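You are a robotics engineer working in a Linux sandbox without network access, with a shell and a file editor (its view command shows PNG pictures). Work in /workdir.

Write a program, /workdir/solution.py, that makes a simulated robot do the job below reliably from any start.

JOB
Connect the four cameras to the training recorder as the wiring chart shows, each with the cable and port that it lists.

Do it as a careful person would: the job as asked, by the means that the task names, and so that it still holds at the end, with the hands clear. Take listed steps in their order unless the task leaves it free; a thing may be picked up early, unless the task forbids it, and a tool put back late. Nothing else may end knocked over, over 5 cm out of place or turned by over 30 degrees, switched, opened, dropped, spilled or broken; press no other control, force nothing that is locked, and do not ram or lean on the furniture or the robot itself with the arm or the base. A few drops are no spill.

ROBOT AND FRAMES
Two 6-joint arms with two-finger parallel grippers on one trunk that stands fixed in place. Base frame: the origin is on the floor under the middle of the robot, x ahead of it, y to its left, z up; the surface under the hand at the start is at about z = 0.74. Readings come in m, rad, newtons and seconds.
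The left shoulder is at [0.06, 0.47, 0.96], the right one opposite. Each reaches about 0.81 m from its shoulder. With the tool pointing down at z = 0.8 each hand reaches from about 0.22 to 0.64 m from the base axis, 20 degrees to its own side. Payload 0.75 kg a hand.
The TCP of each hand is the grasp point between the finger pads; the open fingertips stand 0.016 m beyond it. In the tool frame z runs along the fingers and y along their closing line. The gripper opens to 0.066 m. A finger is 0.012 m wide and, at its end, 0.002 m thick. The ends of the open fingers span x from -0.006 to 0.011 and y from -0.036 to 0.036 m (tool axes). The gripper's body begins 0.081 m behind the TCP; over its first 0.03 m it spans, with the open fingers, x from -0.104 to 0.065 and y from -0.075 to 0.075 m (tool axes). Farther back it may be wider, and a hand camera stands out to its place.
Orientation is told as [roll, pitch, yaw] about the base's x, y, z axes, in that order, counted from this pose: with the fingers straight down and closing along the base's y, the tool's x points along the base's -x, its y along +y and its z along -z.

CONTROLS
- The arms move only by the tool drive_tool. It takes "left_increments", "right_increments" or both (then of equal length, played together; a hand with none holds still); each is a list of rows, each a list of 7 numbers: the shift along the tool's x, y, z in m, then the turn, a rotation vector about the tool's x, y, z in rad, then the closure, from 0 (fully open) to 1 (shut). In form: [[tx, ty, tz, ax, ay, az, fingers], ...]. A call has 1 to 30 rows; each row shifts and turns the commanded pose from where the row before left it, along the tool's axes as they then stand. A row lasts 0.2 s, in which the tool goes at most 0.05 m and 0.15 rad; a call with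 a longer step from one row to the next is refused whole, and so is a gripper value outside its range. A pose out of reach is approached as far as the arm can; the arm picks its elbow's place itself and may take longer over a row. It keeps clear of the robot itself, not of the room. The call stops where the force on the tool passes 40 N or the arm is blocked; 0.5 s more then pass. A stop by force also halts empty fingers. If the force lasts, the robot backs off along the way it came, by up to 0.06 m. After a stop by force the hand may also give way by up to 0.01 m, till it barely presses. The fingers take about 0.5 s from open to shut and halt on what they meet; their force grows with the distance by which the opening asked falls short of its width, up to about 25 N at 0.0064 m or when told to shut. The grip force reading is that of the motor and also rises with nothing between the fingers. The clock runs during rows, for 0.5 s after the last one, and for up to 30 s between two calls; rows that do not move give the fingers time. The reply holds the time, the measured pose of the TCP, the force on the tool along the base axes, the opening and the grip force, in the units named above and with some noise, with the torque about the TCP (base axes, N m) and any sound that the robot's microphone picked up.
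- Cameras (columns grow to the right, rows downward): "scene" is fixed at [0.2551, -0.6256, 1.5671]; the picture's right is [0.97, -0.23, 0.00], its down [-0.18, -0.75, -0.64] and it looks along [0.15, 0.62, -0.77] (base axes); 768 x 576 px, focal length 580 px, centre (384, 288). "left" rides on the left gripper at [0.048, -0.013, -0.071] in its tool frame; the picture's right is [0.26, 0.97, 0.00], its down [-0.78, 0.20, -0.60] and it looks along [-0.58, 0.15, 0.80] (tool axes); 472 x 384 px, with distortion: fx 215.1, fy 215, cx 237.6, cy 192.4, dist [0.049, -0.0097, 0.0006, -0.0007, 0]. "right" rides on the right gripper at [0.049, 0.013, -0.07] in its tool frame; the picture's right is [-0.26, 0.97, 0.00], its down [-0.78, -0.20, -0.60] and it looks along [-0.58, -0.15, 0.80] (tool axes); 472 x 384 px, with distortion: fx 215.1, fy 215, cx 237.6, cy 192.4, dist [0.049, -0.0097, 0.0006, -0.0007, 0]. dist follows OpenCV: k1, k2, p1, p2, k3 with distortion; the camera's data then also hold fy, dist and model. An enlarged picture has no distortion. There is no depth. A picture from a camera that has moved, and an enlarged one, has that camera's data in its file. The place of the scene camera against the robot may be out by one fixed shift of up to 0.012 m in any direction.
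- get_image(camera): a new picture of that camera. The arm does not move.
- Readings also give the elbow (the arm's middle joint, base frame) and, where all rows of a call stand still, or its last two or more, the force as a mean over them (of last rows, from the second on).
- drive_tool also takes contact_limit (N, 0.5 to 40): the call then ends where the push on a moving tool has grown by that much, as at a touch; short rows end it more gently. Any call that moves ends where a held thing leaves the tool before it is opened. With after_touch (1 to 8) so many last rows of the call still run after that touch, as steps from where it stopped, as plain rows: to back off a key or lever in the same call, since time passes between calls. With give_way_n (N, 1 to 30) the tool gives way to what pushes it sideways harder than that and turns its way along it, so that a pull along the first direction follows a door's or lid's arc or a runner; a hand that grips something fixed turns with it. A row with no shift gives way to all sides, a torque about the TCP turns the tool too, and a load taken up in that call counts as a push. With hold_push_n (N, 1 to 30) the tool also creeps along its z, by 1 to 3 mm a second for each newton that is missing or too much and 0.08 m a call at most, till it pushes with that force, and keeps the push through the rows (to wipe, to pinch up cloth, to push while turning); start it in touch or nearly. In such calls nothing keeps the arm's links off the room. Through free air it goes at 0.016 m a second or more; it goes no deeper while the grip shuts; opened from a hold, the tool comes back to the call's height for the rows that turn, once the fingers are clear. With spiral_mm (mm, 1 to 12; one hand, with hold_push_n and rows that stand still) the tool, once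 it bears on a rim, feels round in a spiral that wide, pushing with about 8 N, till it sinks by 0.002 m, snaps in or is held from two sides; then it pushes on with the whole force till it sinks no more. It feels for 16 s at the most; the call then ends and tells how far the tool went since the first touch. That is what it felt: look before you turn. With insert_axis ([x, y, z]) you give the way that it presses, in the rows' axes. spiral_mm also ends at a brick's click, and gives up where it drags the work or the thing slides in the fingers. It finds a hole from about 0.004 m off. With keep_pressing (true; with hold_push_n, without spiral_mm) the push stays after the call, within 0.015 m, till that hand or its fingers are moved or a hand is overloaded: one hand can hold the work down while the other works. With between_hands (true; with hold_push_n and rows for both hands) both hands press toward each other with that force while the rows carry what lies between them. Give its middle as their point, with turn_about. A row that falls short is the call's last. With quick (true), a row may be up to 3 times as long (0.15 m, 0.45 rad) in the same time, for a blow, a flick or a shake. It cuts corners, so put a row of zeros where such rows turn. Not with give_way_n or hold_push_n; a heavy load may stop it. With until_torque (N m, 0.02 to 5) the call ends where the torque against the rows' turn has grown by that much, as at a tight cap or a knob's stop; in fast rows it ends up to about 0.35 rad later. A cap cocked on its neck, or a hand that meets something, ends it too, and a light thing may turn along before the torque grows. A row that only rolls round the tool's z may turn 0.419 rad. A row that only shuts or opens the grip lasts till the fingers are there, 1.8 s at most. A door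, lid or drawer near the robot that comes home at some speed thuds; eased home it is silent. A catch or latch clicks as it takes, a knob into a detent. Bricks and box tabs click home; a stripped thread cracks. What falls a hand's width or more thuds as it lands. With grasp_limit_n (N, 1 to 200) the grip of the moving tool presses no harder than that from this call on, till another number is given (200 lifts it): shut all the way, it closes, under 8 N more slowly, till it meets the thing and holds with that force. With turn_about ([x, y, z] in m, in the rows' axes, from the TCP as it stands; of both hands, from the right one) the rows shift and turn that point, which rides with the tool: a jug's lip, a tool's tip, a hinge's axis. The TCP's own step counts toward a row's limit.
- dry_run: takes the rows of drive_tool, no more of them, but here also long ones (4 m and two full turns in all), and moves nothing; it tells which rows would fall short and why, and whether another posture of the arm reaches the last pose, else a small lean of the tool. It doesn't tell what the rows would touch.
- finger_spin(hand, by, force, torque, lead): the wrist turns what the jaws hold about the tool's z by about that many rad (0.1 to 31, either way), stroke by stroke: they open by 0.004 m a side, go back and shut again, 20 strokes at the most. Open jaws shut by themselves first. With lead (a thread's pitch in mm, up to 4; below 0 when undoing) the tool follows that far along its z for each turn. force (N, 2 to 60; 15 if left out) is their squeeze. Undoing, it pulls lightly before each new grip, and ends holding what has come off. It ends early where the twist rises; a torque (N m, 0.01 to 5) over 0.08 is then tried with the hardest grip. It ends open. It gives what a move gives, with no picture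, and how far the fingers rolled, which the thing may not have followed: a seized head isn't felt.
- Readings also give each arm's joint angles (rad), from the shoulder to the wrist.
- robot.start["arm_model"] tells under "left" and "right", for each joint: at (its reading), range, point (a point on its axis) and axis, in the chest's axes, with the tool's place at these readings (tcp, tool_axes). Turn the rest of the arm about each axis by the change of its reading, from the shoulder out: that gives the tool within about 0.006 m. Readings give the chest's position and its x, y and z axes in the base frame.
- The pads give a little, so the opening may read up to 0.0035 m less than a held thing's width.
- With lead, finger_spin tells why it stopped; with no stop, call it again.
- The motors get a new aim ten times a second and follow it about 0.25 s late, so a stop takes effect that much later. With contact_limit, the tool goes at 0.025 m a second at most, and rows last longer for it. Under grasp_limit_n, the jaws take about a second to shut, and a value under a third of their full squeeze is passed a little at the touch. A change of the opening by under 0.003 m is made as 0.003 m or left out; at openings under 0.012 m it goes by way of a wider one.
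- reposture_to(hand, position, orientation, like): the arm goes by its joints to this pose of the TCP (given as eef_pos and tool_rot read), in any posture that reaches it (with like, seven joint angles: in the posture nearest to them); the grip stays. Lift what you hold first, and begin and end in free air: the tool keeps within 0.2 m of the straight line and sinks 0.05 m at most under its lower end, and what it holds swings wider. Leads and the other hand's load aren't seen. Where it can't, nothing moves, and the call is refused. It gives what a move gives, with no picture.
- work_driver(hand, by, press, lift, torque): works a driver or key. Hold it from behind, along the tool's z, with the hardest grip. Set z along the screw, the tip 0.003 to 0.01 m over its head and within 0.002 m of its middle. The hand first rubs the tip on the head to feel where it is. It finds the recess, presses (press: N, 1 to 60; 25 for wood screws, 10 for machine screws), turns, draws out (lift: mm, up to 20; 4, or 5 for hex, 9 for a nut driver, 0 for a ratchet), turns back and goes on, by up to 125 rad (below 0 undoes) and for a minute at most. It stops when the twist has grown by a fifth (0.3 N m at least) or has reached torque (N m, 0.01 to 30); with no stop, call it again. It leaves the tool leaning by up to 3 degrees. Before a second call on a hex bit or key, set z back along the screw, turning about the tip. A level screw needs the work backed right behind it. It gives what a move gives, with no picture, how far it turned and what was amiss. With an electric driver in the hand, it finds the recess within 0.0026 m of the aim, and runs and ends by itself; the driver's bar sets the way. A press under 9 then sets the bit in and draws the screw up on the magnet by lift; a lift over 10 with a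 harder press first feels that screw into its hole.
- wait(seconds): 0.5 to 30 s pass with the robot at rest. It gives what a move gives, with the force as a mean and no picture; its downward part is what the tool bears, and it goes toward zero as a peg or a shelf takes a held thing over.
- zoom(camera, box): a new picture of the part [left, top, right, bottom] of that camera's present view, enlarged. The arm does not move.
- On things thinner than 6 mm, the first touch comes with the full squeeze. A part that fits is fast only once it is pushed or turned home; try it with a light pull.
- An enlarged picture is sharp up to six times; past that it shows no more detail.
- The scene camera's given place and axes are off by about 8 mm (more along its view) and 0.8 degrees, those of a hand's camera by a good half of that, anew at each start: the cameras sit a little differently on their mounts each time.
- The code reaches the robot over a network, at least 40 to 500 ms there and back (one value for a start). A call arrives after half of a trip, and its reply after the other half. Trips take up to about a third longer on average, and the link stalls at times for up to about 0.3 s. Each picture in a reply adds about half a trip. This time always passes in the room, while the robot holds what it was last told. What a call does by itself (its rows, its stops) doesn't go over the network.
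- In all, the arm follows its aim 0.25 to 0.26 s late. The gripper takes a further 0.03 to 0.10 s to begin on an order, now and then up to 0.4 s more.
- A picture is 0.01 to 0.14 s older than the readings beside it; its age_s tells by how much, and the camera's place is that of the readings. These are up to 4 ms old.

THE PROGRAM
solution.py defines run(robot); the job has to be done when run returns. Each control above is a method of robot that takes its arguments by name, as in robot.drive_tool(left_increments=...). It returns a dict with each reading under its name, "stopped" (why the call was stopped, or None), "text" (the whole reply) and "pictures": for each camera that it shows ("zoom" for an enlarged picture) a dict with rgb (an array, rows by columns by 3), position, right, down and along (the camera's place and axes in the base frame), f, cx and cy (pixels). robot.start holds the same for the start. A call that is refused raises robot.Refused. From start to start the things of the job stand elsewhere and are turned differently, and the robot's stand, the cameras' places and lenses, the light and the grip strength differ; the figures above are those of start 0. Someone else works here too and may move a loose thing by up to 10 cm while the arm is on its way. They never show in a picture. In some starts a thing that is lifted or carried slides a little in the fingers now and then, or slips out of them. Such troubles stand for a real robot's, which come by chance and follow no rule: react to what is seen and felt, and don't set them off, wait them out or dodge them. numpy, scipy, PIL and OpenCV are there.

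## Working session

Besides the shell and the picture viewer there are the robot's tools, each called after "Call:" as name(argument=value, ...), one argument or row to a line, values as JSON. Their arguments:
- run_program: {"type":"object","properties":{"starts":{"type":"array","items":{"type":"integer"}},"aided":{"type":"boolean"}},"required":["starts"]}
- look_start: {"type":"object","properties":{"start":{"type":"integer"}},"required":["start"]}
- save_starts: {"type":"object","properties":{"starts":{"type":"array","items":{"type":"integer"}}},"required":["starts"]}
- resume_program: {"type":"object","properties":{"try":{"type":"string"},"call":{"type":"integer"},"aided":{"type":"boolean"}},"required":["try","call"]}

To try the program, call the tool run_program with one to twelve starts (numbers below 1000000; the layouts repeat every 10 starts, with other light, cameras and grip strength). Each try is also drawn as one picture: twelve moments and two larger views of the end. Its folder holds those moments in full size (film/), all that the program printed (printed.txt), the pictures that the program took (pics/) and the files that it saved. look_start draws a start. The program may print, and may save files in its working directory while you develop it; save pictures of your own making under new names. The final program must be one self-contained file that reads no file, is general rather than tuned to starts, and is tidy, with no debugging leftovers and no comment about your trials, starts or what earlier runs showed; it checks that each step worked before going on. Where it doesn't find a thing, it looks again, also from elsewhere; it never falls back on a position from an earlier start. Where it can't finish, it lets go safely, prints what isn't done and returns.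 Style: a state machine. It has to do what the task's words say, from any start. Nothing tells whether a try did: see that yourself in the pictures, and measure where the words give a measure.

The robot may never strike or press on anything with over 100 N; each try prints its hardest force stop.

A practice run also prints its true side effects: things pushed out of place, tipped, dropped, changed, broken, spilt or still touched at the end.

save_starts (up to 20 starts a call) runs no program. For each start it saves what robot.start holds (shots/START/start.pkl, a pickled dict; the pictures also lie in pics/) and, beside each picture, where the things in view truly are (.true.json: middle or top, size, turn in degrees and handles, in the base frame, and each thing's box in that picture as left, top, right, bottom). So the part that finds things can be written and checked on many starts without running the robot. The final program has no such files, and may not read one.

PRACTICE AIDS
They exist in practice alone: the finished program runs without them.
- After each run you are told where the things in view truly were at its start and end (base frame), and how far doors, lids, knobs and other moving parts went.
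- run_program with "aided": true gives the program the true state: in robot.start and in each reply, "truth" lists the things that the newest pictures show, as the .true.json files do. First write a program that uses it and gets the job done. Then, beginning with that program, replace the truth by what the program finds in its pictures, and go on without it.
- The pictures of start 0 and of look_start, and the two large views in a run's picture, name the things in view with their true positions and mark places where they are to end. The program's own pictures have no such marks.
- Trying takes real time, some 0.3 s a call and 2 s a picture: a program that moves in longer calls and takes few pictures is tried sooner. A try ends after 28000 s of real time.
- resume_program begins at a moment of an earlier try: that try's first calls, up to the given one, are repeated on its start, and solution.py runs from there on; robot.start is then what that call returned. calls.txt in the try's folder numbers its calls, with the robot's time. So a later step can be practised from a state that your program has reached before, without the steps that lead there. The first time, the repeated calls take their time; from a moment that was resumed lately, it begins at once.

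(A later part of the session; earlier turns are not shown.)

```bash
cd /workdir && cat src/60_job.py
```

```text
# ---------------------------------------------------------------- the job

CABLE_COUNT = 4
MOST_PICKS = 60
CARRY_Z = TABLE_Z + 0.085
LIGHT_PINCH = 3
LOOKOUTS = ((0.49, 0.3), (0.49, 0.04), (0.49, -0.3), (0.49, -0.1), (0.52, 0.2), (0.53, 0.37),
            (0.52, -0.2), (0.53, -0.37), (0.55, 0.01))
WAGGING = (0.02, 0.045, 0, -0.045, -0.02, 0.02, 0.045, 0, -0.045, 0)


class Job:
    """The state machine: each state is a method that returns the next one, or None at the end."""

    def __init__(self, robot):
        readings = dict(robot.start)
        self.hands = [Hand(robot, side, readings) for side in ('left', 'right')]
        self.hand = self.hands[0]
        self.cables, self.sockets, self.sights, self.views = [], [], [], []
        self.lookouts = list(LOOKOUTS)
        self.pick = self.held = self.target = None
        self.picks_left, self.tries_left, self.face_depth = MOST_PICKS, 0, 0.0

    def run(self):
        state = self.calibrate
        while state:
            checkpoint(self, state)  #D
            state = state()

    # ------------------------------------------------------------ helpers

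    def park(self, hand):
        return hand.go(tool_pose([0.27, 0.4 * hand.sign, 1.08]))

    def use(self, hand):
        if hand is not self.hand:
            self.park(self.hand)
        self.hand = hand
        return hand

    def plan(self, sightings):
        return [pick for sighting in sightings for pick in plan_picks(sighting, self.hands, self.views)]

    @property
    def devices(self):
        return [box for socket in self.sockets if socket.pose for box in socket.boxes]

    def note_sockets(self, view, seen, shift, angle):
        """Add what a picture shows of the sockets, to within so much (m, rad), to what is known."""
        for socket, pose in seen.items():
            socket.pose = socket.pose or pose
            self.sights.append(Sight(self.hand, view, socket, pose, shift, angle))
        if seen:
            reconcile(self.hands, self.sights)
        self.note_obstacles()

    def note_obstacles(self):
        for hand in self.hands:
            hand.obstacles = [STAND] + self.devices

    @property
    def tip(self):
        """The held plug's tip in the socket's frame: depth, aside and up, in mm."""
        return (self.target.inverse @ self.hand.pose @ self.held)(NOSE_TIP) / MM

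    def aimed(self, depth, aside, up):
        """The tool's pose that puts the tip there."""
        return at_socket(self.target, self.held, depth * MM, aside * MM, up * MM)

    def push(self, poses, inward, upward=0.0):
        """Follow the poses with the tip pushing (N); False if the arm was stopped."""
        return self.hand.follow(poses, self.target.R @ [inward, 0, upward], self.held(NOSE_TIP), 0) is not None

    def shove(self, way, limit, done):
        """Wag the plug inward (way 1) or outward (-1) until done(), with more force, up to limit(), where it stalls."""
        force = 5
        for _ in range(20):
            if done() or force > limit():
                break
            depth, aside, up = self.tip
            self.push([self.aimed(depth + way * 0.45 * (k + 1), aside, up) @ Pose(R=turn(Z * wag * 0.6))
                       for k, wag in enumerate(WAGGING[:5] + (0,))], way * force)
            dbg('shove', way * force, np.round(self.tip, 1), np.round(self.target.step_to(self.hand.pose @ self.held)[3:] / DEG, 1), self.hand.readings[self.hand.side + '_ft_force'])  #D
            force += 1 if way * (self.tip[0] - depth) > 1.6 else 4
        self.hand.relax()
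        return done()

    def well_held(self):
        """Whether the fingers hold the boot squarely by its sides, so that it can be plugged in."""
        offset = self.pick.grip.held.step_to(self.held)
        return (abs(self.hand.width - BOOT_WIDTH + MM) < 1.3 * MM and abs(offset[3]) < 5 * DEG and offset[2] > -4 * MM
                and self.pick.grip.tilt == self.pick.final.tilt and insertion_cost(self.hand, self.pick.socket, self.held) < np.inf)

    def fit_held(self, view, least_share, wide=False):
        """Measure how the plug sits between the fingers; True if it shows there."""
        model = plug_model(self.pick.cable, view.near_finger)
        starts = [np.zeros(6)]
        if wide:
            starts += [np.r_[x * MM, 0, z * MM, 0, pitch, 0] for x, z, pitch in lattice([-5, 0, 5], [0, -4], [-0.25, 0, 0.25, 0.5])]
            starts += [np.r_[0, 0, 0, roll, 0, 0] for roll in (-0.75, -0.4, 0.4, 0.75, 1.57)]
            starts += [self.held.step_to(self.pick.grip.tool.inverse)]
        fit = max((fit_edges(view, model, view.tool @ self.held.nudged(start), [3 * MM] * 3 + [0.08, 0.15, 0.08],
                             (14, 10, 7, 5, 3, 2, 2)) for start in starts), key=lambda fit: fit.count)
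        dbg('held', fit.count, round(fit.share, 2), fmt(self.pick.grip.held.inverse @ view.tool.inverse @ fit.pose), 'w', self.hand.width)  #D
        shot(view, 'held', fit.pose)  #D
        if fit.share < 0.7 and not wide:
            return self.fit_held(view, least_share, True)
        if fit.share < least_share or fit.count < 40:
            return False
        self.held = view.tool.inverse @ fit.pose
        return True

    def fit_lying(self, shift, span):
        """Measure the plug below the hand; the picture, or None if it does not show."""
        pick = self.pick
        view = self.hand.look(pick.plug(BOOT_MIDDLE), 2.8)
        fit = fit_plug(view, pick.cable, pick.plug, shift, span)
        dbg('lying', fit.count, round(fit.share, 2), fmt(fit.pose))  #D
        shot(view, 'lying', fit.pose)  #D
        if fit.share < 0.35:
            return None
        pick.cable.roll = roll_of(fit.pose)
        flat = level(fit.pose(BOOT_MIDDLE) - Z * on_edge(pick.cable.roll), fit.pose.heading) @ Pose(-BOOT_MIDDLE)
        pick.plug = flat @ pitched(np.clip(-fit.pose.R[2, 0], -0.3, 0.3))
        if not can_take(self.hand, pick.plug, pick.grip, 0):
            pick.plug = flat
        return view

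    def open_gently(self):
        """Open the fingers in small steps, so that they push no other cable aside, and raise them."""
        if self.hand.width < 0.022:
            self.hand.open_to(0.018)
            self.hand.open_to(0.024)
        self.hand.glide(self.hand.pose.shifted(Z * 0.02))

    def set_down(self, places, takers):
        """Bring the plug down, as upright as the hand can, at the first of the places that suits one of the takers.
        Gives the place, and whether it got there."""
        hand = self.hand
        roll = 0 if self.pick.tail else self.pick.grip.held.step_to(self.held)[3]
        mended = np.clip(roll, -35 * DEG, 35 * DEG)
        held = self.held @ rolled(mended - roll)
        place = next((place for place in places if can_leave(hand, held, place, takers)), self.pick.plug)
        say('lay down', 'back' if place is self.pick.plug else '', fmt(place))  #D
        tool = (place @ held.inverse).shifted(Z * (MM + 8 * MM * abs(mended)))
        return place, hand.go(tool.shifted(Z * 0.02), CARRY_Z - 0.02) and hand.glide(tool, 6 * MM)

    # ------------------------------------------------------------ getting to know the place

    def calibrate(self):
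        self.park(self.hands[1])
        for hand in self.hands:
            self.use(hand).open_to(FULL_OPENING)
            for x, y, z in ((0.33, 0.12, 0.93), (0.3, 0.25, 0.88), (0.33, 0.04, 0.88), (0.3, 0.4, 0.9)):
                if hand.go(tool_pose([x, y * hand.sign, z], 0, -12 * DEG)) and hand.calibrate():
                    break
            dbg('calibrated', hand.side, fmt(hand.offset), hand.white)  #D
        return self.read_chart

    def read_chart(self):
        """Both hands look at the chart; its level bars also tell how each is twisted."""
        rows = []
        for hand in self.hands[::-1]:
            self.use(hand)
            for y, z in ((0, 0.995), (0, 0.95), (0, 1.05), (0.1, 1.0), (-0.1, 1.0), (0, 0.9), (0, 1.12)):
                if not hand.go(hand.vantage(np.array([0.7, y, z]), 0.48, 88 * DEG)):
                    continue
                seen, slants = chart_rows(hand.look(np.array([0.7, y, z - 0.04]), 1.5))
                rows += [row for row in seen if all(abs(wrap(row[1] - known[1])) > 10 * DEG for known in rows)]
                dbg('chart', hand.side, np.array([row[1] for row in seen]) / DEG, np.array(slants) / DEG)  #D
                if len(slants) > 1:
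                    tool, J = hand.chain.forward(hand.joints)
                    hand.bias[5] -= np.median(slants) * (J[3:, 5] @ tool.R[:, 2])
                    if len(rows) >= CABLE_COUNT:
                        break
        self.cables = [Cable(row, [other[1] for other in rows]) for row in rows]
        self.sockets = [socket for cable in self.cables for socket in cable.sockets]
        return self.find_devices if len(rows) > 1 else self.finish

    def find_devices(self):
        """Look along the bench until every socket has shown."""
        while self.lookouts and not all(socket.pose for socket in self.sockets):
            point = np.array([*self.lookouts.pop(0), SOCKET_Z + 0.01])
            hand = self.use(self.hands[int(point[1] < 0)])
            if not hand.go(hand.vantage(point, 0.34, 57 * DEG)):
                continue
            for aside in (Y * 0.08, -Y * 0.08):
                view = hand.look(point + aside, 2.4)
                faces = [Pose(point + aside + X * depth) for depth in (-0.05, 0, 0.05)]
                seen = identify_sockets(view, self.sockets, faces, (0.16, 0.05))
                dbg('far', point[1], [socket.name for socket in seen])  #D
                self.note_sockets(view, seen, 12 * MM, 4 * DEG)
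        return self.measure_sockets

    def measure_sockets(self):
        """Each hand looks closely, from two sides, at the cameras' sockets and the recorder's ports on its side."""
        wanted = [socket for socket in self.sockets if socket.pose and not socket.measured]
        for hand in self.hands[::-1]:
            looked = set()
            for socket in sorted(wanted, key=lambda s: -s.pose.t[1] * hand.sign):
                for wish in (20, -20) if socket.pose.t[1] * hand.sign > -0.1 else ():
                    for pose in islice(hand.close_vantages(socket.pose.t, wish * hand.sign), 0, 9, 3):
                        if (socket, wish) in looked or not self.use(hand).go(pose):
                            continue
                        view = hand.look(socket.pose(Z * (-0.008 if socket.framed else 0.012)), 2.3)
                        seen = identify_sockets(view, self.sockets, [socket.pose], (0.06, 0.035))
                        dbg('near', hand.side, [(s.name, fmt(p)) for s, p in seen.items()])  #D
                        self.note_sockets(view, seen, 0.7 * MM, 0.6 * DEG)
                        for other in seen:
                            other.measured = True
                            looked.add((other, wish))
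        dbg('sockets', [(s.name, fmt(s.pose)) for s in self.sockets if s.pose])  #D
        for socket in self.sockets:
            socket.pose = socket.pose if socket.measured else None
        self.sights = [sight for sight in self.sights if sight.socket.measured]
        return self.find_devices if self.lookouts and not all(s.measured for s in self.sockets) else self.survey

    # ------------------------------------------------------------ fetching a plug

    def survey(self):
        """Look over the bench and choose the next plug. The cameras come first, so that no loose end is dragged
        under the recorder's leads, and first of all those whose cables might be swept over the bench's front edge."""
        cables = [cable for cable in self.cables if cable.open_sockets]
        if self.hand.readings['time_s'] > globals().get('TIME_CAP', 1400): return self.finish  #D
        if not cables or self.picks_left <= 0:
            return self.inspect
        self.picks_left -= 1
        self.note_obstacles()
        middle = np.mean([socket.pose.t[0] for socket in self.sockets if socket.pose]) - 0.17
        due = [cable.open_sockets[0] for cable in cables]
        due = [socket for socket in due if socket.begun] or [socket for socket in due if not socket.framed] or due
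        self.views, picks, own = [], [], self.hand.sign
        for x, y in ((0, 0.11), (0, -0.11), (-0.1, 0), (0.08, 0), (0, 0.34), (-0.1, 0.25), (0, 0.55),
                     (0, -0.34), (-0.1, -0.25), (0, -0.55)):
            point = np.array([middle + x, y * own, TABLE_Z])
            hand = self.use(self.hands[int(point[1] < 0)] if abs(y) > 0.2 else self.hand)
            lean = np.arctan2(max(0.08 - point[1] * hand.sign, -0.02), 0.4)
            hand.open_to(FULL_OPENING, 0)
            if not hand.go(hand.vantage(point - Y * hand.sign * 0.05, 0.42, 10 * DEG, 0, lean + 7 * DEG)):
                continue
            self.views.append(hand.look(point + X * 0.03, 2.0))
            sightings = [plug for cable in cables for plug in loose_plugs(self.views, cable, self.devices)]
            dbg('survey', hand.side, x, y * own, [(s.cable.name, round(s.doubt, 1), *np.round(s.pose.t[:2], 3), round(s.pose.heading / DEG)) for s in sightings])  #D
            shot(self.views[-1], 'survey', *[s.pose for s in sightings])  #D
            picks += self.plan(sightings)
            if len(self.views) > 1 and any(pick.socket in due and pick.doubt < 4 for pick in picks):
                break
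        else:
            picks += self.plan([end for socket in due for view in self.views for end in hidden_ends(view, socket.cable)])
            dbg('hidden', sorted({(p.cable.name, *np.round(p.origin[:2], 2)) for p in picks}))  #D
        if not picks:
            self.picks_left -= 10
            return self.inspect
        self.pick = min(picks, key=lambda pick: pick.cost)
        self.tries_left = 3
        return self.tug if self.pick.tail else self.approach

    def approach(self):
        """Hover over the plug, and plan again from the closer view."""
        pick, hand = self.pick, self.use(self.pick.hand)
        say('pick', pick.socket.name, hand.side, pick.grip.name, f'direct{pick.final.tilt}' if pick.final else f'relay{pick.tail}', np.round(pick.plug.t[:2], 3), round(pick.plug.heading / DEG), round(pick.cost, 1))  #D
        hand.open_to(FULL_OPENING, 0)
        if not hand.go(pick.hover):
            return self.let_go
        view = hand.look(pick.plug(BOOT_MIDDLE), 1.7)
        self.views.append(view)
        sightings = sorted(loose_plugs(self.views, pick.cable, self.devices, pick.plug),
                           key=lambda sighting: np.linalg.norm(sighting.pose.t - pick.plug.t))[:1]
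        shot(view, 'hover', *[s.pose for s in sightings])  #D
        dbg('hover', [(round(s.doubt, 1), 'roll', round(s.roll / DEG)) for s in sightings])  #D
        pick.cable.roll = sightings[0].roll if sightings else 0.0
        picks = self.plan(sightings)
        if not picks:
            pick.tail = None
            return self.let_go
        self.pick = min(picks, key=lambda other: other.cost + 1.5 * (other.hand is not hand))
        self.tries_left -= 1
        shift, angle = pick.hover.distance(self.pick.hover)
        if self.pick.tail:
            return self.tug
        if self.pick.hand is not hand or ((angle > 0.7 or shift > 0.08) and self.tries_left > 0):
            return self.approach if self.tries_left >= 0 else self.let_go
        return self.grasp

    def tug(self):
        """Pinch the cable behind a plug that cannot be taken itself, and draw the plug out along it.
        The pinch is so light that a cable that is fast somewhere slides through it."""
        pick, hand = self.pick, self.use(self.pick.hand)
        say('tug', pick.socket.name, hand.side, pick.tail, pick.grip.name, np.round(pick.plug.t[:2], 3), fmt(pick.spot), round(pick.cost, 1))  #D
        spot, grip = pick.spot @ Pose(BOOT_MIDDLE), Pose(-BOOT_MIDDLE) @ pick.grip.placed(0.02)
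        for height, reach in ((0.05, 0.015), (0.018, 0.007)):
            hand.open_to(0.02 if height < 0.03 else FULL_OPENING, 0)
            if not hand.go((spot @ grip).shifted(Z * height)):
                return self.let_go
            view = hand.look(spot.t, 2.4)
            spot = find_cable(view, pick.cable, spot, reach)
            shot(view, 'tug', *[spot @ Pose(-BOOT_MIDDLE)] if spot else [])  #D
            if spot is None:
                return self.let_go
        tool = spot @ grip
        hand.place(tool.shifted(Z * 0.011), 1.5 * MM, 2)
        hand.place(tool.shifted(-Z * 2 * MM), 2 * MM, 2)
        if pick.grip.roll:
            tool = spot @ Pose(-BOOT_MIDDLE) @ pick.grip.placed(4 * MM)
            hand.follow([tool.shifted(-Z * 2 * MM)], -Z * 3, rest=0)
        hand.pinch()
        dbg('tug width', hand.width, hand.readings[hand.side + '_grip_force'], np.round(hand.pose.step_to(tool) * 1e3, 1))  #D
        if not 1.5 * MM < hand.width < 9 * MM:
            return self.let_go
        pick.socket.begun = True
        self.held = tool.inverse @ spot @ Pose(X * pick.tail * 0.01 - CONE_END)
        hand.glide(tool.shifted(Z * 6 * MM))
        hand.pinch(LIGHT_PINCH)
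        way = [tool.shifted(Z * 0.008 - spot.R[:, 0] * back) for back in np.arange(0, 0.081, 0.01)]
        hand.move(list(takewhile(hand.can, way)) or way[:1])
        pick.plug = level((hand.pose @ self.held).t, spot.heading)
        return self.lay_down

    def grasp(self):
        """Come down on the plug in steps, measuring it anew, and pinch it."""
        pick, hand, grip = self.pick, self.hand, self.pick.grip
        dbg('grasp', pick.socket.name, grip.name, fmt(pick.plug))  #D
        if not hand.go(backed(pick.plug @ grip.tool, 0.045)):
            return self.let_go
        view = self.fit_lying(0.015, 12)
        if view is None:
            return self.let_go
        covered, opening, back = grip.fitted(view, other_things(view, pick.cable, pick.plug), pick.plug)
        tool = grip.placed(opening, back, pick.cable.roll)
        dbg('opening', opening, back, covered)  #D
        hand.open_to(opening, 0)
        if not hand.glide((pick.plug @ tool).shifted(Z * 0.014)) or self.fit_lying(5 * MM, 4) is None:
            return self.let_go
        hand.place((pick.plug @ tool).shifted(Z * 0.011), 1.5 * MM, 2)
        hand.place(pick.plug @ tool, 1.5 * MM, 2)
        dbg('down', np.round(hand.pose.step_to(pick.plug @ tool) * 1e3, 1))  #D
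        if hand.pose.distance(pick.plug @ tool)[0] > 4 * MM:
            hand.relax()
            hand.open_to(grip.span + 2 * MM)
            hand.place(pick.plug @ tool, 1.5 * MM, 2)
            hand.relax()
            dbg('down again', np.round(hand.pose.step_to(pick.plug @ tool) * 1e3, 1))  #D
        if grip.roll:
            hand.follow([pick.plug @ grip.placed(BOOT_WIDTH - 3 * MM, back, pick.cable.roll)], -Z * 3, rest=0)
        hand.pinch()
        self.held = grip.held @ Pose(X * back) @ rolled(np.round((pick.cable.roll - grip.roll) / (90 * DEG)) * 90 * DEG)
        return self.lift

    def lift(self):
        """Raise the plug, out from under the stand first, and see how it is held."""
        hand = self.hand
        dbg('width', hand.width)  #D
        if hand.width < 7 * MM:
            return self.let_go
        self.pick.socket.begun = True
        out = X * max(0, STAND_X + 0.03 - (hand.pose @ self.held)(NOSE_TIP)[0])
        hand.move([hand.pose.shifted(out * share + Z * up) for share, up in ((0.5, 0.006), (1, 0.012), (1, 0.025))])
        seen = self.fit_held(hand.look((hand.pose @ self.held)(-X * 8 * MM), 4), 0.45)
        self.tries_left = 4
        if not self.pick.final:
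            return self.lay_down
        return self.carry if seen and self.well_held() else self.regrip

    def regrip(self):
        """Set the plug down and take it anew. One that a twisted cable would roll over stays lightly pinched
        and pressed on the bench while the fingers slide over it."""
        pick, hand = self.pick, self.hand
        pick.regrips_left -= 1
        if pick.regrips_left < 0 or hand.width < BOOT_HEIGHT or abs(pick.grip.held.step_to(self.held)[3]) > 60 * DEG:
            return self.lay_down
        say('regrip')  #D
        place, reached = self.set_down(nearby_places(pick, self.views), [(hand, pick.final)])
        if not reached:
            return self.let_go
        pick.plug, pick.grip = level(np.r_[(hand.pose @ self.held).t[:2], LYING_Z], place.heading), pick.final
        if abs(pick.cable.roll) < 22 * DEG:
            self.open_gently()
            hand.open_to(FULL_OPENING, 0)
            return self.grasp
        hand.pinch(LIGHT_PINCH)
        hand.follow(hand.pose.line_to((pick.plug @ pick.grip.tool).shifted(-Z * MM), 2 * MM, 0.06), -Z * 6, rest=2)
        dbg('slid', np.round(hand.pose.step_to(pick.plug @ pick.grip.tool) / np.repeat([MM, DEG], 3), 1), hand.width)  #D
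        hand.relax()
        hand.pinch()
        self.held = pick.grip.held
        return self.lift

    def lay_down(self):
        """Put the plug where it is easier to take, for this hand or the other."""
        place, _ = self.set_down(resting_places(self.pick, self.views), next_takers(self.pick, self.hands))
        self.pick.cable.laid.append(place.t)
        return self.let_go

    def give_up(self):
        """This hand does not get the plug in as it holds it now."""
        say('give up')  #D
        self.pick.socket.setbacks[self.hand.side] += 1
        return self.lay_down

    def let_go(self):
        """Leave the plug; a way that has left it where it was will not be the first choice again."""
        hand = self.hand
        say('let go')  #D
        self.pick.cable.tried.append((self.pick.origin, self.pick.tail))
        self.open_gently()
        hand.glide(backed(hand.pose, 0.03), 0.02)
        return self.survey

    # ------------------------------------------------------------ plugging in

    def carry(self):
        hand = self.hand
        self.target = self.pick.socket.pose
        if hand.go(at_socket(self.target, self.held, -0.04, 0, 0.01), CARRY_Z):
            return self.align
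        return self.give_up

    def align(self):
        """Close in on the socket, low and a little to its side so that the camera sees both it and the plug."""
        hand, socket = self.hand, self.pick.socket
        self.tries_left -= 1
        for gap, aside in ((26, 6), (11, 4)):
            if not hand.glide(self.aimed(-gap, -aside * hand.sign, -3)):
                return self.give_up
            view = hand.look(((hand.pose @ self.held).t + self.target.t) / 2, 3.4)
            if hand.width < 7 * MM:
                return self.let_go
            if gap > 20 and not self.fit_held(view, 0.55):
                return self.give_up
            if gap > 20 and not self.well_held():
                return self.regrip
            plug = view.tool @ self.held
            hidden = view.fingers | grow(view.mask(plug(NOSE), plug(BOOT)) | view.coloured & (view.saturation > 0.3), 3)
            places = match_sockets(view, self.target, socket.framed, hidden, [(gap / 2 + 2) * MM] * 2)
            fit = fit_edges(view, socket_model(socket.framed, hidden), places[0][1],
                            [8 * MM] * 3 + [0.015] * 3, (6, 4, 3, 2)) if places else Fit(self.target)
            dbg('socket', places and round(places[0][0], 2), fit.count, round(fit.share, 2), fmt(fit.pose), 'tip', np.round((fit.pose.inverse @ plug)(NOSE_TIP) * 1e3, 1))  #D
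            shot(view, 'align', plug, socket=fit.pose)  #D
            if fit.share > 0.6:
                self.note_sockets(view, {socket: fit.pose}, 0.4 * MM, 10 * DEG)
                self.target = Pose(self.sights[-1].pose.t, socket.pose.R)
            elif gap > 20:
                return self.align if self.tries_left > 0 else self.give_up
        return self.enter

    def enter(self):
        """Touch the face just above the socket, and wag the tip down over it until it slips in."""
        hand = self.hand
        hand.heard, self.face_depth = '', 0.0
        hand.move([self.aimed(-8, 0, 6.5), self.aimed(-5.5, 0, 5.5), self.aimed(-3, 0, 4.5)])
        trace = [self.tip]  #D
        if hand.follow([self.aimed(-0.5, 0, 4), self.aimed(1.2, 0, 3.5)], rest=0) is None:
            return self.withdraw
        trace += [self.tip]  #D
        self.push([self.aimed(1.2, 0, 3.5)], 2.5)
        trace += [self.tip]  #D
        self.face_depth = np.clip(self.tip[0], -1.5, 2.8)
        for goal in (-0.3, -0.3, -1.3, 1.2):
            depth, aside, up = self.tip
            if depth > self.face_depth + (1.8 if up < 2.5 else 4):
                break
            self.push([self.aimed(self.face_depth + 1.2 * share, aside * (1 - share), up + (goal - up) * share)
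                       @ Pose(R=turn(Z * wag)) for share, wag in zip(np.linspace(0.1, 1, 10), WAGGING)],
                      2.5, np.clip(goal - up, -0.5, 0.5))
            trace += [self.tip]  #D
        dbg('enter', *np.round(trace, 1))  #D
        return self.seat

    def seat(self):
        """Push straight on until the latch is heard; hard only where the plug is well in."""
        home = self.shove(1, lambda: np.clip(3 * (self.tip[0] - self.face_depth), 8, 30) * (self.tip[0] < 24),
                          lambda: 'snap' in self.hand.heard or 'click' in self.hand.heard)
        if home:
            depth, aside, up = self.tip
            self.push([self.aimed(depth + step, aside, up) for step in (1, 2)], 8)
            dbg('pressed', np.round(self.tip, 1))  #D
            self.hand.relax()
        return self.release if home else self.withdraw

    def withdraw(self):
        """Draw the plug back for another try."""
        hand = self.hand
        say('not home', np.round(self.tip, 1))  #D
        shot(hand.look(self.target.t, 4), 'stuck', hand.pose @ self.held, socket=self.target)  #D
        if not self.shove(-1, lambda: 30, lambda: self.tip[0] < self.face_depth + 2):
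            self.tries_left -= 1
            return self.seat if self.tries_left > 0 else self.let_go
        hand.follow(hand.pose.line_to(self.aimed(-12, *self.tip[1:]), 4 * MM, 0.1))
        return self.align if self.tries_left > 0 else self.give_up

    def release(self):
        hand, socket = self.hand, self.pick.socket
        say('home', socket.name, np.round(self.tip, 1), 'face', round(self.face_depth, 1))  #D
        socket.filled, socket.cable.laid, socket.cable.roll = True, [], 0.0
        hand.open_to(0.024)
        hand.follow(hand.pose.line_to(backed(hand.pose, 0.03), 0.01, 0.1) + [backed(hand.pose, 0.05), backed(hand.pose, 0.07)])
        return self.survey

    # ------------------------------------------------------------ ending

    def inspect(self):
        """See that every plug is still in its socket."""
        unchecked = [socket for socket in self.sockets if socket.filled]
        for socket in sorted(unchecked, key=lambda s: -s.pose.t[1] * self.hand.sign):
            hand = self.hands[int(socket.pose.t[1] < 0)]
            for pose in islice(hand.close_vantages(socket.pose.t), 0, 12, 3):
                if socket in unchecked and self.use(hand).go(pose):
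                    hand.open_to(FULL_OPENING)
                    view = hand.look(socket.pose(BOOT_MIDDLE), 2.0)
                    shot(view, 'inspect', socket.pose)  #D
                    unchecked = [other for other in unchecked if not shows_plug(view, other)]
        for socket in unchecked:
            say('unplugged', socket.name)  #D
            socket.filled = False
        return self.survey if any(cable.open_sockets for cable in self.cables) and self.picks_left > 0 else self.finish

    def finish(self):
        for hand in self.hands:
            self.park(hand)
        if len(self.cables) < CABLE_COUNT:
            print(f'Not done: only {len(self.cables)} rows of the chart could be read.')
        for socket in self.sockets:
            if not socket.filled:
                print(f'Not done: {socket.name} is not connected.')


def run(robot):
    Job(robot).run()
```

```bash
cd /workdir && cat src/55_plan.py
```

```text
# ---------------------------------------------------------------- choosing what to take, and how

SEATED_DEPTH = NOSE_LENGTH
HOVER = 0.11
TAILS = (1, 3, 5, 7, 9, 12, 15, 18, 22, 26)


class Grip:
    """A way to pinch a lying plug or cable: the fingers tilted along it, skewed across it and rolled
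    about it. Shutting them squares it up."""

    def __init__(self, tilt, skew=0, roll=0, best_tilt=25):
        self.tilt, self.roll, self.square = tilt, roll * DEG, skew == 0 and roll == 0
        self.R = turn(Z * skew * DEG) @ turn(X * roll * DEG) @ turn(-Y * tilt * DEG) @ FINGERS_DOWN
        self.span = BOOT_WIDTH / np.cos(skew * DEG) + 10 * MM * abs(np.tan(skew * DEG))
        self.cost = abs(tilt - best_tilt) / 12 + (abs(skew) / 18) ** 1.3 + (abs(roll) / 20) ** 1.3
        self.tool = self.placed(self.span + 10 * MM)
        self.held = self.tool.inverse if self.square else Grip(tilt).held
        self.name = (tilt, skew, roll)  #D

    def cost_at(self, roll):
        """What the grip costs on a plug that is rolled so far, or on a cable (None). Fingers far askew would jam on a plug's edges."""
        if roll is None:
            return self.cost
        askew = abs(wrap(4 * (roll - self.roll))) / 4
        return self.cost + (askew / (14 * DEG)) ** 1.3 + 3 * (abs(roll - self.roll) > 45 * DEG) + 20 * (askew > 24 * DEG)

    def placed(self, opening, back=0.0, roll=0.0):
        """The tool, its fingertips just over the bench, in the frame that the plug would have if it were not rolled."""
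        tips = np.vstack([finger_corners(side, opening, 0)[:4] for side in (1, -1)]) @ self.R.T
        height, closing = 1.2 * MM - BOOT_HEIGHT / 2 - tips[:, 2].min(), self.R[:, 1]
        middle = BOOT_MIDDLE - X * back - tips.mean(0)
        middle += closing * closing[2] * (on_edge(roll) - height - tips[:, 2].mean()) / (1 - closing[2] ** 2)
        return Pose([middle[0], middle[1], height], self.R)

    def fitted(self, view, others, plug):
        """The opening and the place along the plug that keep the fingertips clearest of other things:
        the share of their way that is covered, the opening, and how far back from the boot's middle."""
        ways = []
        for margin, back in product((12 * MM, 9 * MM, 6 * MM), (0, 3 * MM, 6 * MM, -3 * MM * (self.tilt > 22))):
            opening = self.span + margin
            sweep = lattice(np.linspace(-6.5, 6.5, 7) * MM, np.linspace(-1, 1, 25) * (opening / 2 + 3.5 * MM), [0]) @ self.R.T
            covered = view.read(others, view.project(plug(sweep * [1, 1, 0] + BOOT_MIDDLE - [back, 0, 2 * MM]))).mean()
            ways.append((covered + 3 * abs(back) - 3 * margin, covered, opening, back))
        return min(ways)[1:]


PLUG_GRIPS = [Grip(tilt, skew, roll) for tilt, skew, roll in product(
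    (25, 32, 40, 21, 17, 8, -5, -20, -35), (0, 15, -15, 30, -30, 42, -42, 54, -54), (0, 9, -9, 17, -17, 26, -26, 35, -35, 44, -44))
    if abs(tilt) + abs(roll) < 68]
CABLE_GRIPS = [Grip(*angles, 8) for angles in product((8, 25, -12, -30), (0, 25, -25), (0, 12, -12, 24, -24, 36, -36))]


def backed(tool, distance):
    return tool @ Pose(-Z * distance)


def at_socket(socket_pose, held, depth, aside=0.0, up=0.0):
    """The tool's pose that puts the held plug's tip that deep into a socket."""
    return socket_pose @ Pose([depth - NOSE_LENGTH, aside, up]) @ held.inverse


def insertion_cost(hand, socket, held, spare=0.0):
    """How awkward it is to plug in with the plug held so; infinite where the hand cannot."""
    home, before = (at_socket(socket.pose, held, depth) for depth in (SEATED_DEPTH, -0.04))
    if not (hand.can(home, spare / 2, spare) and hand.can(before, spare, spare)):
        return np.inf
    stretch = np.linalg.norm(home(-Z * WRIST_TO_TCP) - hand.chain.shoulder)
    return (100 * max(0, stretch - 0.545) + 12 * max(0, 0.25 - hand.posture(before)[4])
            + 2 * socket.setbacks[hand.side])


def inserters(socket, hands):
    """The hands and square grips that serve for a socket, with how much worse each is than the best."""
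    costs = {(hand, grip): grip.cost + insertion_cost(hand, socket, grip.held, 2 * MM)
             + sum(3 * np.isinf(insertion_cost(hand, socket, grip.held @ pitched(slip))) for slip in (-3 * DEG, 3 * DEG))
             for hand in hands for grip in PLUG_GRIPS if grip.square}
    return {way: cost - min(costs.values()) for way, cost in costs.items() if cost < np.inf}


def can_take(hand, plug, grip, spare=4 * MM):
    return all(hand.can(backed(plug @ grip.tool, distance), 3 * MM + spare, spare) for distance in (0, 0.04, HOVER))


def other_things(view, cable, plug):
    """Where the picture shows cables, other than the plug (or the stretch of cable) at that pose."""
    own = grow(view.mask(*(plug(solid) for solid in (BOOT, CONE, NOSE, STUB))), 1 + 0.7 * MM * view.scale(plug.t))
    return np.float32(view.coloured & ~(own & grow(cable.pixels(view), 2)))


class Sighting:
    """A cable's loose end, with the trail behind it and how doubtful it is: the pose of its plug or, where that
    is hidden, of the last that shows of the cable. mate is the cable's other plug, if that shows too."""

    def __init__(self, cable, pose, trail, doubt, roll=0.0, hidden=False):
        self.cable, self.pose, self.trail, self.doubt = cable, pose, trail, doubt
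        self.roll, self.hidden, self.mate = roll, hidden, None


def on_bench(view, point):
    """Where on the bench a point above it seems to lie."""
    return view.hit(view.project(point), Z * LYING_Z, Z)


def bench_points(view, chosen):
    """The points on the bench behind those of the chosen pixels that are vivid."""
    pixels = np.argwhere((chosen & (view.saturation > VIVID) & ~view.fingers)[::3, ::3])
    return view.hit(pixels[:, ::-1] * 3, Z * LYING_Z, Z)


def loose_plugs(views, cable, devices, expected=None):
    """The cable's loose plugs that the last of the pictures shows; seated ones and mirror images are left out."""
    view, sightings = views[-1], []
    plugs = find_plugs(view, cable)
    if expected:
        plugs.append(best_heading(view, plug_evidence(view, cable), expected(BOOT_MIDDLE),
                                  expected.heading + np.arange(-12, 13, 4) * DEG, 0.015))
    seated = [on_bench(view, seat(way * BOOT_MIDDLE)) for seat in cable.seats for way in (1, -1)]
    for score, pose in plugs:
        middle = pose(BOOT_MIDDLE)
        apart = 0.008 + 0.035 * np.linalg.norm(middle - view.camera.t)
        if clearance(devices, middle[None]) < 0 or any(np.linalg.norm(middle - seat) < apart for seat in seated):
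            continue
        fit = fit_plug(view, cable, pose, 3 * MM, 0)
        if fit.share > 0.4:
            trail = max((trace_cable(seen, plug_evidence(seen, cable), pose, 28) for seen in views), key=len)
            doubt = 8 * max(0, 0.85 - score) + 10 * max(0, 0.8 - fit.share)
            sightings.append(Sighting(cable, pose, trail, doubt, roll_of(fit.pose) * (fit.count > 35)))
    sightings.sort(key=lambda sighting: sighting.doubt)
    sightings = [sighting for k, sighting in enumerate(sightings) if all(
        np.linalg.norm(sighting.pose(BOOT_MIDDLE) - other.pose(BOOT_MIDDLE)) > 12 * MM for other in sightings[:k])]
    sightings = sightings[:len(cable.open_sockets)]
    if len(sightings) == 2:
        sightings[0].mate, sightings[1].mate = sightings[1].pose, sightings[0].pose
    return sightings


def hidden_ends(view, cable):
    """The places where the cable ends or passes out of sight, other than at a seated plug."""
    def trace(point, heading, length):
        return trace_cable(view, evidence, level(point, heading) @ Pose(-CONE_END), length)

    evidence, points = plug_evidence(view, cable), bench_points(view, cable.pixels(view))
    legs = [pose.t for seat in cable.seats for pose in trace(on_bench(view, seat(CONE_END)), seat.heading, 15)]
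    legs, ends = cKDTree([np.zeros(3)] + legs), []
    trails = [trace(point, heading * DEG, 65) for point in points[::len(points) // 10 + 1] for heading in range(0, 360, 60)]
    for trail in sorted((trail for trail in trails if len(trail) > 8), key=len, reverse=True):
        end, *back = (pose @ level([0, 0, 0], np.pi) for pose in trail[::-1])
        at_rim = view.read(view.fingers, view.project(end(FEELER + X * 0.035)), 1).max() > 0
        seated = (legs.query([pose.t for pose in back[:10]])[0] < 7 * MM).sum() > 3
        if not seated and all(np.linalg.norm(end.t - other.pose.t) > 0.03 for other in ends):
            ends.append(Sighting(cable, end, back[2:], 6 - len(back) / 10 + 7 * at_rim, hidden=True))
    return sorted(ends, key=lambda end: end.doubt)[:2]


def shows_plug(view, socket):
    """Whether the picture shows the cable's plug standing in the socket."""
    if not view.inside(view.project(socket.pose(BOOT))).all():
        return False
    score = match_plug(view, plug_evidence(view, socket.cable), socket.pose, 0.006)[0]
    dbg('shows', socket.name, round(score, 2))  #D
    return score > 0.5


class Pick:
    """A plan to take a plug for a socket: by its boot, or by its cable so many centimetres behind it (tail).
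    final is the grip with which the same hand plugs it in; without one the plug is only moved to a better place."""

    def __init__(self, sighting, socket, hand, grip, spot, tail, cost, final=None):
        self.socket, self.hand, self.grip, self.spot, self.tail, self.final = socket, hand, grip, spot, tail, final
        self.regrips_left = 2
        self.plug, self.cable = sighting.pose, sighting.cable
        self.origin, self.hover = self.plug.t, backed(spot @ grip.tool, HOVER)
        self.doubt = sighting.doubt + sum(1.5 + 4 * (way in (tail, None)) for place, way in self.cable.tried
                                          if np.linalg.norm(place - self.origin) < 0.03)
        self.cost = cost + self.doubt + (tail and 4 + tail / 4) + (0 if final else 3 + 2 * len(self.cable.laid))
        self.cost += sum(socket.setbacks.values()) + 12 * np.linalg.norm(socket.pose.t - self.origin)
        ahead = self.origin[0] + (sighting.mate or self.plug).t[0]
        self.cost += 0 if socket.begun else 170 - 60 * ahead if socket.framed else 30 + 60 * ahead
        other, = (s for s in self.cable.sockets if s is not socket)
        if sighting.mate and other.pose:
            mate_on_left = self.plug.inverse(sighting.mate.t)[1] > 0
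            self.cost += 8 * (mate_on_left != (other.pose.t[1] > socket.pose.t[1]))


def plan_picks(sighting, hands, views):
    """All ways to go on with a loose end toward its cable's next socket."""
    spots = {tail: sighting.trail[tail] @ Pose(-BOOT_MIDDLE) for tail in TAILS if tail < len(sighting.trail) - 1}
    socket = sighting.cable.open_sockets[0]
    ways, picks = inserters(socket, hands), []
    for tail, spot in (spots if sighting.hidden else {0: sighting.pose, **spots}).items():
        view = max(views, key=lambda view: view.scale(spot.t) * (view.read(view.fingers, view.project(spot(BOOT)), 1).max() < 1))
        others, roll = other_things(view, sighting.cable, spot), None if tail else sighting.cable.roll
        grips = sorted(CABLE_GRIPS if tail else PLUG_GRIPS, key=lambda grip: grip.cost_at(roll))[:250]
        for hand in hands if ways else ():
            for grip in islice((grip for grip in grips if can_take(hand, spot, grip)), 1 if tail else 14):
                cost = grip.cost_at(roll) + 30 * grip.fitted(view, others, spot)[0]
                picks.append(Pick(sighting, socket, hand, grip, spot, tail, cost))
                finals = {square: more - square.cost if square.tilt == grip.tilt else more + 2
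                          for (inserter, square), more in ways.items() if inserter is hand}
                if finals and not tail and abs(roll - grip.roll) < 45 * DEG:
                    final = min(finals, key=finals.get)
                    picks.append(Pick(sighting, socket, hand, grip, spot, tail, cost + finals[final], final))
    return picks


def next_takers(pick, hands):
    """The hands that serve well for the pick's socket, with the grips in which they would take the plug.
    A twisted cable rolls its plug back the same way wherever that is laid."""
    return [(hand, min((grip for grip in PLUG_GRIPS if grip.tilt == square.tilt), key=lambda grip: grip.cost_at(pick.cable.roll)))
            for (hand, square), cost in inserters(pick.socket, hands).items() if cost < 1.2]


def room_around(pick, views):
    """A function that tells how far other cables, and the seated end of its own, stay from the plug at some place."""
    points = [np.zeros(3)] + [bench_points(view, ~pick.cable.pixels(view)) for view in views]
    for view, seat in product(views, pick.cable.seats):
        own = bench_points(view, pick.cable.pixels(view))
        points.append(own[np.linalg.norm(own - seat.t, axis=1) < 0.12])
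    others, plug = cKDTree(np.vstack(points)), lattice([-0.025, -0.01, 0.01], [0], [0])
    return lambda place: others.query(place(plug))[0].min()


def resting_places(pick, views):
    """Places to leave the plug at, the best first: clear, on the way to its socket, and in line with its cable."""
    def cost(place):
        pull, shift = place(-X * 0.05) - pick.plug(-X * 0.16), np.linalg.norm(place.t - pick.plug.t)
        return (10 * abs(shift - 0.05) + 6 * np.linalg.norm(place.t - pick.socket.pose.t)
                + 30 * max(0, 0.11 - np.linalg.norm(pull)) + 120 * max(0, 0.04 - room(place))
                + (wrap(place.heading - np.arctan2(pull[1], pull[0])) / (40 * DEG)) ** 2
                + sum(100 * max(0, np.linalg.norm(place.t - seat.t) - 0.45) for seat in pick.cable.seats)
                + sum(40 * max(0, 0.08 - np.linalg.norm(place.t - earlier)) for earlier in pick.cable.laid))

    room = room_around(pick, views)
    return sorted((level([x, y, LYING_Z], heading * DEG) for x, y, heading in lattice(
        np.arange(0.27, 0.46, 0.02), np.arange(-0.36, 0.37, 0.02), np.arange(-120, 121, 15))), key=cost)


def nearby_places(pick, views):
    """Places to press the plug on the bench at, the best first: just clear, and near where it lay."""
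    room, shifts = room_around(pick, views), np.arange(-0.15, 0.151, 0.015)
    places = [(20 * np.hypot(x, y) + abs(angle) / 40, level(np.r_[pick.plug.t[:2] + [x, y], LYING_Z], pick.plug.heading + angle * DEG))
              for x, y, angle in lattice(shifts, shifts, np.arange(-90, 91, 15))]
    return [place for _, place in sorted(places, key=lambda entry: entry[0] + 400 * max(0, 0.018 - room(entry[1])))]


def can_leave(hand, held, place, takers):
    """Whether the hand can set the plug down there, and one of the takers, each a hand with a grip, can have it."""
    tool = place @ held.inverse
    return (clearance(hand.obstacles, place(np.array([NOSE_TIP, CONE_END]) + Z * 0.025)) > 0.03
            and all(hand.can(tool.shifted(Z * z), 0.012, 4 * MM) for z in (0, 0.06))
            and any(can_take(taker, place, grip, 0.012) for taker, grip in takers))
```

```bash
cd /workdir && cat src/50_hand.py src/10_geometry.py
```

```text
# ---------------------------------------------------------------- hands and what they see

def zoom_box(picture, local, factor):
    """The box that enlarges a camera's view around a point given in its own axes."""
    size = np.array(picture['rgb'].shape[1::-1])
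    middle = local[:2] / max(local[2], 0.01) * picture['f'] + [picture['cx'], picture['cy']]
    corner = np.clip(middle - size / factor / 2, 0, size - size / factor)
    return [float(value) for value in (*corner, *(corner + size / factor))]


class Hand(Arm):
    """An arm with the camera that rides on its gripper."""

    def __init__(self, robot, side, readings):
        super().__init__(robot, side, readings)
        self.lens = robot.start['pictures'][side]
        self.mount = self.pose.inverse @ View(self.lens).camera
        self.offset, self.finger_share, self.tilt, self.white = Pose(), 0.6, np.zeros(3), np.ones(3)
        self.obstacles = [STAND]

    @property
    def eye(self):
        """Where the camera really is on the tool."""
        return Pose(R=turn(self.tilt)) @ self.mount @ self.offset

    def can(self, pose, gap=4 * MM, spare=0.0):
        """Whether the tool reaches the pose and stays clear of everything there.
        The robot itself keeps it off the stand, going by the readings."""
        q = self.posture(pose, spare)
        return (q is not None and clearance(self.obstacles, pose(GRIPPER)) > gap
                and clearance([STAND], self.chain.forward(q - self.bias)[0](GRIPPER)) > gap + 4 * MM)

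    def route(self, q, goal, height):
        """Poses that rise to that height or more, swing over and come down on the goal; None if there are none."""
        start = self.chain.forward(q)[0]
        lowest = max(height, min(start.t[2], goal.t[2]))
        floor = min(lowest, max(height, TABLE_Z + 0.1)) - 0.012
        for z in lowest + np.arange(0, 0.3, 0.025):
            up, over = (pose.shifted(Z * max(0, z - pose.t[2])) for pose in (start, goal))
            rise = start.line_to(up, 0.02, 0.1) if up.t[2] > start.t[2] else []
            fall = over.line_to(goal, 0.02, 0.1) if over.t[2] > goal.t[2] else []
            first, last = self.chain.track(q, rise), self.posture(over, -5 * MM)
            if first is None or last is None or rise and not self.can(up, -1, -5 * MM):
                continue
            way = self.chain.swing(first[-1], last)
            gap = min(0.02, *(clearance(self.obstacles, pose(LADEN_GRIPPER)) - 2 * MM for pose in (up, over)))
            if all(pose.t[2] > floor and clearance(self.obstacles, pose(LADEN_GRIPPER)) > gap for pose in way):
                return rise + way + fall
        return None

    def go(self, goal, height=0.0):
        """Travel to the goal, by way of an easy pose if need be; True if the tool got there."""
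        if not self.can(goal, 0, -5 * MM):
            dbg('no route: bad goal', fmt(goal))  #D
            return False
        way = self.route(self.joints, goal, height)
        for y, z in ((0.2, 0.86), (0.3, 0.92), (0.15, 1.0)):
            if way is None:
                via = tool_pose([0.35, y * self.sign, z])
                legs = self.route(self.joints, via, height), self.route(self.posture(via), goal, height)
                way = legs[0] + legs[1] if all(legs) else None
        if way is None: dbg('no route', fmt(self.pose), fmt(goal))  #D
        return way is not None and self.move(way) and self.pose.distance(goal)[0] < 0.02

    def look(self, point, factor):
        """An enlarged picture around a point, with the fingers marked in it."""
        box = zoom_box(self.lens, (self.pose @ self.eye).inverse(point), factor)
        view = View(self.robot.zoom(camera=self.side, box=box)['pictures']['zoom'], self.white)
        view.angles = self.angles_for(view.camera @ self.mount.inverse)
        view.tool = self.chain.forward(view.angles + self.bias)[0]
        view.camera = view.tool @ self.eye
        near, far = (view.mask(view.tool(finger_corners(side, self.width - 0.8 * MM, 55 * MM)))
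                     for side in (-self.sign, self.sign))
        view.near_finger, view.fingers = grow(near, 2), grow(near | far, 2)
        return view

    def vantage(self, point, distance, slope, heading=0.0, lean=0.0):
        """The tool's pose from which the camera sees a point just clear of the fingertips, along
        a line that rises by slope from straight down and leans toward the arm's own side."""
        tool = tool_pose(np.zeros(3), heading, slope - 13 * DEG)
        tool = tool.shifted(-tool_pose(point, heading, slope).R[:, 2] * distance - tool(self.mount.t))
        return Pose(point, turn(-X * self.sign * lean)) @ tool

    def close_vantages(self, point, wish=0):
        """Poses from which to look closely at a socket there, first those that face the wished way (degrees)."""
        ways = lattice([0.15, 0.18, 0.21], [48, 40, 32, 56], [0, 15, -15, 30, -30])
        for distance, slope, heading in sorted(ways, key=lambda way: np.abs(way - [0.15, 48, wish]) @ [30, 0.08, 0.08]):
            pose = self.vantage(point, distance, slope * DEG, heading * DEG)
            if self.can(pose, 0.012) and self.posture(pose)[4] > 0.25:
                yield pose

    def calibrate(self):
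        """Over the bare bench: find where the camera sits against the fingertips, and its tint.
        True if the fingers' outline fits well."""
        view = self.look(self.pose(Z * TIP_Z), 1.6)
        guesses = lattice([-7, 0, 7], [-7, 0, 7], [-14, -7, 0, 7, 14]) * MM @ view.camera.R.T
        best = max((fit_edges(view, finger_model(self.width), view.tool.shifted(guess), [8 * MM] * 3 + [0.4 * DEG] * 3,
                              (20, 14, 9, 5, 3, 2), view.tool) for guess in guesses), key=lambda fit: fit.share)
        dbg('fingers', best.count, round(best.share, 2))  #D
        if best.share > self.finger_share:
            self.offset, self.finger_share = self.mount.inverse @ best.pose.inverse @ view.camera, best.share
        bench = view.rgb[~view.fingers & (view.grey > 80) & (view.rgb.max(2) < 245) & (view.saturation < 0.3)]
        if len(bench) > 1000:
            self.white = self.white * np.median(bench / bench.mean(1, keepdims=True), 0)
        return best.share > 0.93


# ---------------------------------------------------------------- the things of the job

COLOUR_NAMES = {'red': 0, 'orange': 25, 'yellow': 55, 'green': 135, 'blue': 215, 'purple': 265, 'pink': 320}


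class Socket:
    """A socket that the chart names."""

    def __init__(self, name, mark, framed, cable):
        self.name, self.mark, self.framed, self.cable = name, mark, framed, cable
        self.pose, self.measured = None, False
        self.begun, self.filled, self.setbacks = False, False, {'left': 0, 'right': 0}

    @property
    def boxes(self):
        """The device around the socket, and the plug in it."""
        pose = level(np.r_[self.pose.t[:2], SOCKET_Z], self.pose.heading)
        plug = [(pose, [-0.045, -0.007, -0.007], [0, 0.007, 0.006])] * self.filled
        if self.framed:
            return plug + [(pose, [0, -0.076, -1], [0.2, 0.076, 0.025])]
        return plug + [(pose, [0, -0.049, -1], [0.12, 0.049, 0.039]), (pose, [0.002, -0.04, 0], [0.12, 0.04, 0.09]),
                       (pose, [-0.008, -0.036, 0.06], [0.14, 0.036, 0.118])]


class Cable:
    """A row of the chart: a cable, known by its hue, and its two sockets."""

    def __init__(self, row, hues):
        camera, self.hue, port = row
        gaps = wrap(np.array(hues) - self.hue) / 2
        self.hues = (gaps[gaps < -1e-6].max(initial=-35 * DEG), gaps[gaps > 1e-6].min(initial=35 * DEG))
        self.name = min(COLOUR_NAMES, key=lambda name: abs(wrap(COLOUR_NAMES[name] * DEG - self.hue)))
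        self.sockets = [Socket(f"the {self.name} cable's camera", camera, False, self),
                        Socket(f"the {self.name} cable's recorder port", port, True, self)]
        self.roll, self.tried, self.laid = 0.0, [], []

    @property
    def open_sockets(self):
        return [socket for socket in self.sockets if socket.measured and not socket.filled]

    @property
    def seats(self):
        return [socket.pose for socket in self.sockets if socket.filled]

    def pixels(self, view):
        offset = np.angle(view.chroma * np.exp(-1j * self.hue))
        return view.coloured & (offset > self.hues[0]) & (offset < self.hues[1])


def identify_sockets(view, sockets, faces, reach):
    """Those of the sockets that show near the given faces, each known by its mark: {socket: pose}."""
    found = {}
    for framed in {socket.framed for socket in sockets}:
        places = [place for face in faces for place in match_sockets(view, face, framed, view.fingers, reach, 0.6 * MM)]
        tried = []
        for score, pose in sorted(places, key=lambda place: -place[0]):
            pixel, scale = view.project(pose.t), view.scale(pose.t)
            if any(np.linalg.norm(pixel - other) < 8 * MM * scale for other in tried):
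                continue
            tried.append(pixel)
            fit = fit_edges(view, socket_model(framed, view.fingers), pose, [0.04] * 3 + [0.06] * 3, (5, 4, 3, 3, 2, 2))
            if fit.share < 0.6:
                continue
            kin = [socket for socket in sockets if socket.framed == framed]
            mark = socket_mark(view, fit.pose, framed)
            if mark is not None:
                kin.sort(key=lambda socket: -(socket.mark @ mark))
                if kin[0].mark @ mark > max(0.6, kin[1].mark @ mark + 0.15):
                    found.setdefault(kin[0], fit.pose)
            elif score > 0.85 and not framed:
                for socket in kin:
                    if socket.pose and np.linalg.norm(socket.pose.t - fit.pose.t) < 0.045:
                        found.setdefault(socket, fit.pose)
    return found


class Sight:
    """A socket's pose as a hand's camera saw it, and how far off (m, rad) that is likely to be."""

    def __init__(self, hand, view, socket, pose, shift, angle):
        self.hand, self.angles, self.socket, self.seen = hand, view.angles, socket, view.camera.inverse @ pose
        self.doubt = np.repeat([shift, angle], 3)

    @property
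    def pose(self):
        return self.hand.chain.forward(self.angles + self.hand.bias)[0] @ self.hand.eye @ self.seen


def reconcile(hands, sights):
    """Find the joints' bias, the cameras' tilt and the sockets' poses that explain the sights best,
    given that all sockets are level, at one height, and face much the same way."""
    sockets = list(dict.fromkeys(sight.socket for sight in sights))
    count, first = len(sockets), 9 * len(hands)
    values = np.concatenate([np.r_[hand.bias, hand.tilt] for hand in hands]
                            + [np.r_[socket.pose.t[:2], socket.pose.heading] for socket in sockets])
    prior = block_diag(np.diag(np.tile([1 / 2.5] * 6 + [1 / 0.5] * 3, len(hands))),
                       np.kron(np.eye(count) - 1 / count, [0, 0, 1 / 0.7])) / DEG
    for tolerance in (1000, 20, 6, 3, 2, 2):
        slopes, misses = [prior], [prior @ values]
        for sight in sights:
            h, s = 9 * hands.index(sight.hand), first + 3 * sockets.index(sight.socket)
            tool, J = sight.hand.chain.forward(sight.angles + sight.hand.bias)
            seen, slope = tool @ sight.hand.eye @ sight.seen, np.zeros((6, len(values)))
            slope[:, h:h + 6], slope[3:, h + 6:h + 9], slope[[0, 1, 5], [s, s + 1, s + 2]] = J, tool.R, -1
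            slope[:3, h:h + 9] += np.cross(slope[3:, h:h + 9].T, seen.t - tool.t).T
            miss = np.r_[seen.t - [*values[s:s + 2], SOCKET_Z], turn_vector(seen.R @ turn(-Z * values[s + 2]))]
            weight = 1 / np.hypot(sight.doubt, miss / tolerance)
            slopes.append(slope * weight[:, None])
            misses.append(miss * weight)
        values = values - np.linalg.lstsq(np.vstack(slopes), np.concatenate(misses), rcond=None)[0]
        for hand, errors in zip(hands, values[:first].reshape(-1, 9)):
            hand.bias, hand.tilt = errors[:6], errors[6:]
    for socket, (x, y, heading) in zip(sockets, values[first:].reshape(-1, 3)):
        socket.pose = level([x, y, SOCKET_Z], heading)
    dbg('reconciled', len(sights), 'rms', round(float(np.sqrt(np.mean(np.square(misses[1:])))), 2), 'last', np.round(miss / np.repeat([MM, DEG], 3), 1), np.round(np.r_[sight.hand.bias, sight.hand.tilt] / DEG, 1))  #D


"""Wire the cameras to the recorder as the wall chart shows."""
from itertools import islice, product, takewhile

import cv2
import numpy as np
from scipy.linalg import block_diag
from scipy.ndimage import gaussian_filter1d, map_coordinates
from scipy.spatial import cKDTree
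from scipy.spatial.transform import Rotation

MM = 1e-3
DEG = np.pi / 180
X, Y, Z = np.eye(3)
TABLE_Z = 0.74
FINGERS_DOWN = np.diag([-1.0, 1.0, -1.0])


# ---------------------------------------------------------------- geometry

def turn(vector):
    return cv2.Rodrigues(np.asarray(vector, float))[0]


def turn_vector(matrix):
    return Rotation.from_matrix(matrix).as_rotvec()


def unit(vectors):
    return vectors / (np.linalg.norm(vectors, axis=-1, keepdims=True) + 1e-12)


def wrap(angle):
    return (angle + np.pi) % (2 * np.pi) - np.pi


def orthonormal(matrix):
    u, _, vt = np.linalg.svd(matrix)
    return u @ vt


class Pose:
    """A place t with axes R."""

    def __init__(self, t=(0, 0, 0), R=np.eye(3)):
        self.t, self.R = np.array(t, float), np.array(R, float)

    def __matmul__(self, other):
        return Pose(self.R @ other.t + self.t, self.R @ other.R)

    def __call__(self, points):
        return np.asarray(points) @ self.R.T + self.t

    @property
    def inverse(self):
        return Pose(-self.R.T @ self.t, self.R.T)

    @property
    def heading(self):
        return np.arctan2(self.R[1, 0], self.R[0, 0])

    def shifted(self, offset):
        return Pose(self.t + offset, self.R)

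    def nudged(self, step):
        """Shift by step[:3] and turn by step[3:], both in the pose's own axes."""
        return self @ Pose(step[:3], turn(step[3:]))

    def step_to(self, other):
        return np.r_[self.R.T @ (other.t - self.t), turn_vector(self.R.T @ other.R)]

    def distance(self, other):
        step = self.step_to(other)
        return np.linalg.norm(step[:3]), np.linalg.norm(step[3:])

    def line_to(self, other, stride, swing):
        """Poses along the straight way to other, which is the last of them."""
        length, angle = self.distance(other)
        count = max(1, int(np.ceil(max(length / stride, angle / swing))))
        step = self.step_to(other)
        return [self.nudged(step * (i + 1) / count) for i in range(count)]


def level(point, heading):
    return Pose(point, turn(Z * heading))


def tool_pose(point, heading=0.0, tilt=0.0):
    """The tool facing along heading, its fingers tilted forward from straight down."""
    return Pose(point, turn(Z * heading) @ turn(-Y * tilt) @ FINGERS_DOWN)
```

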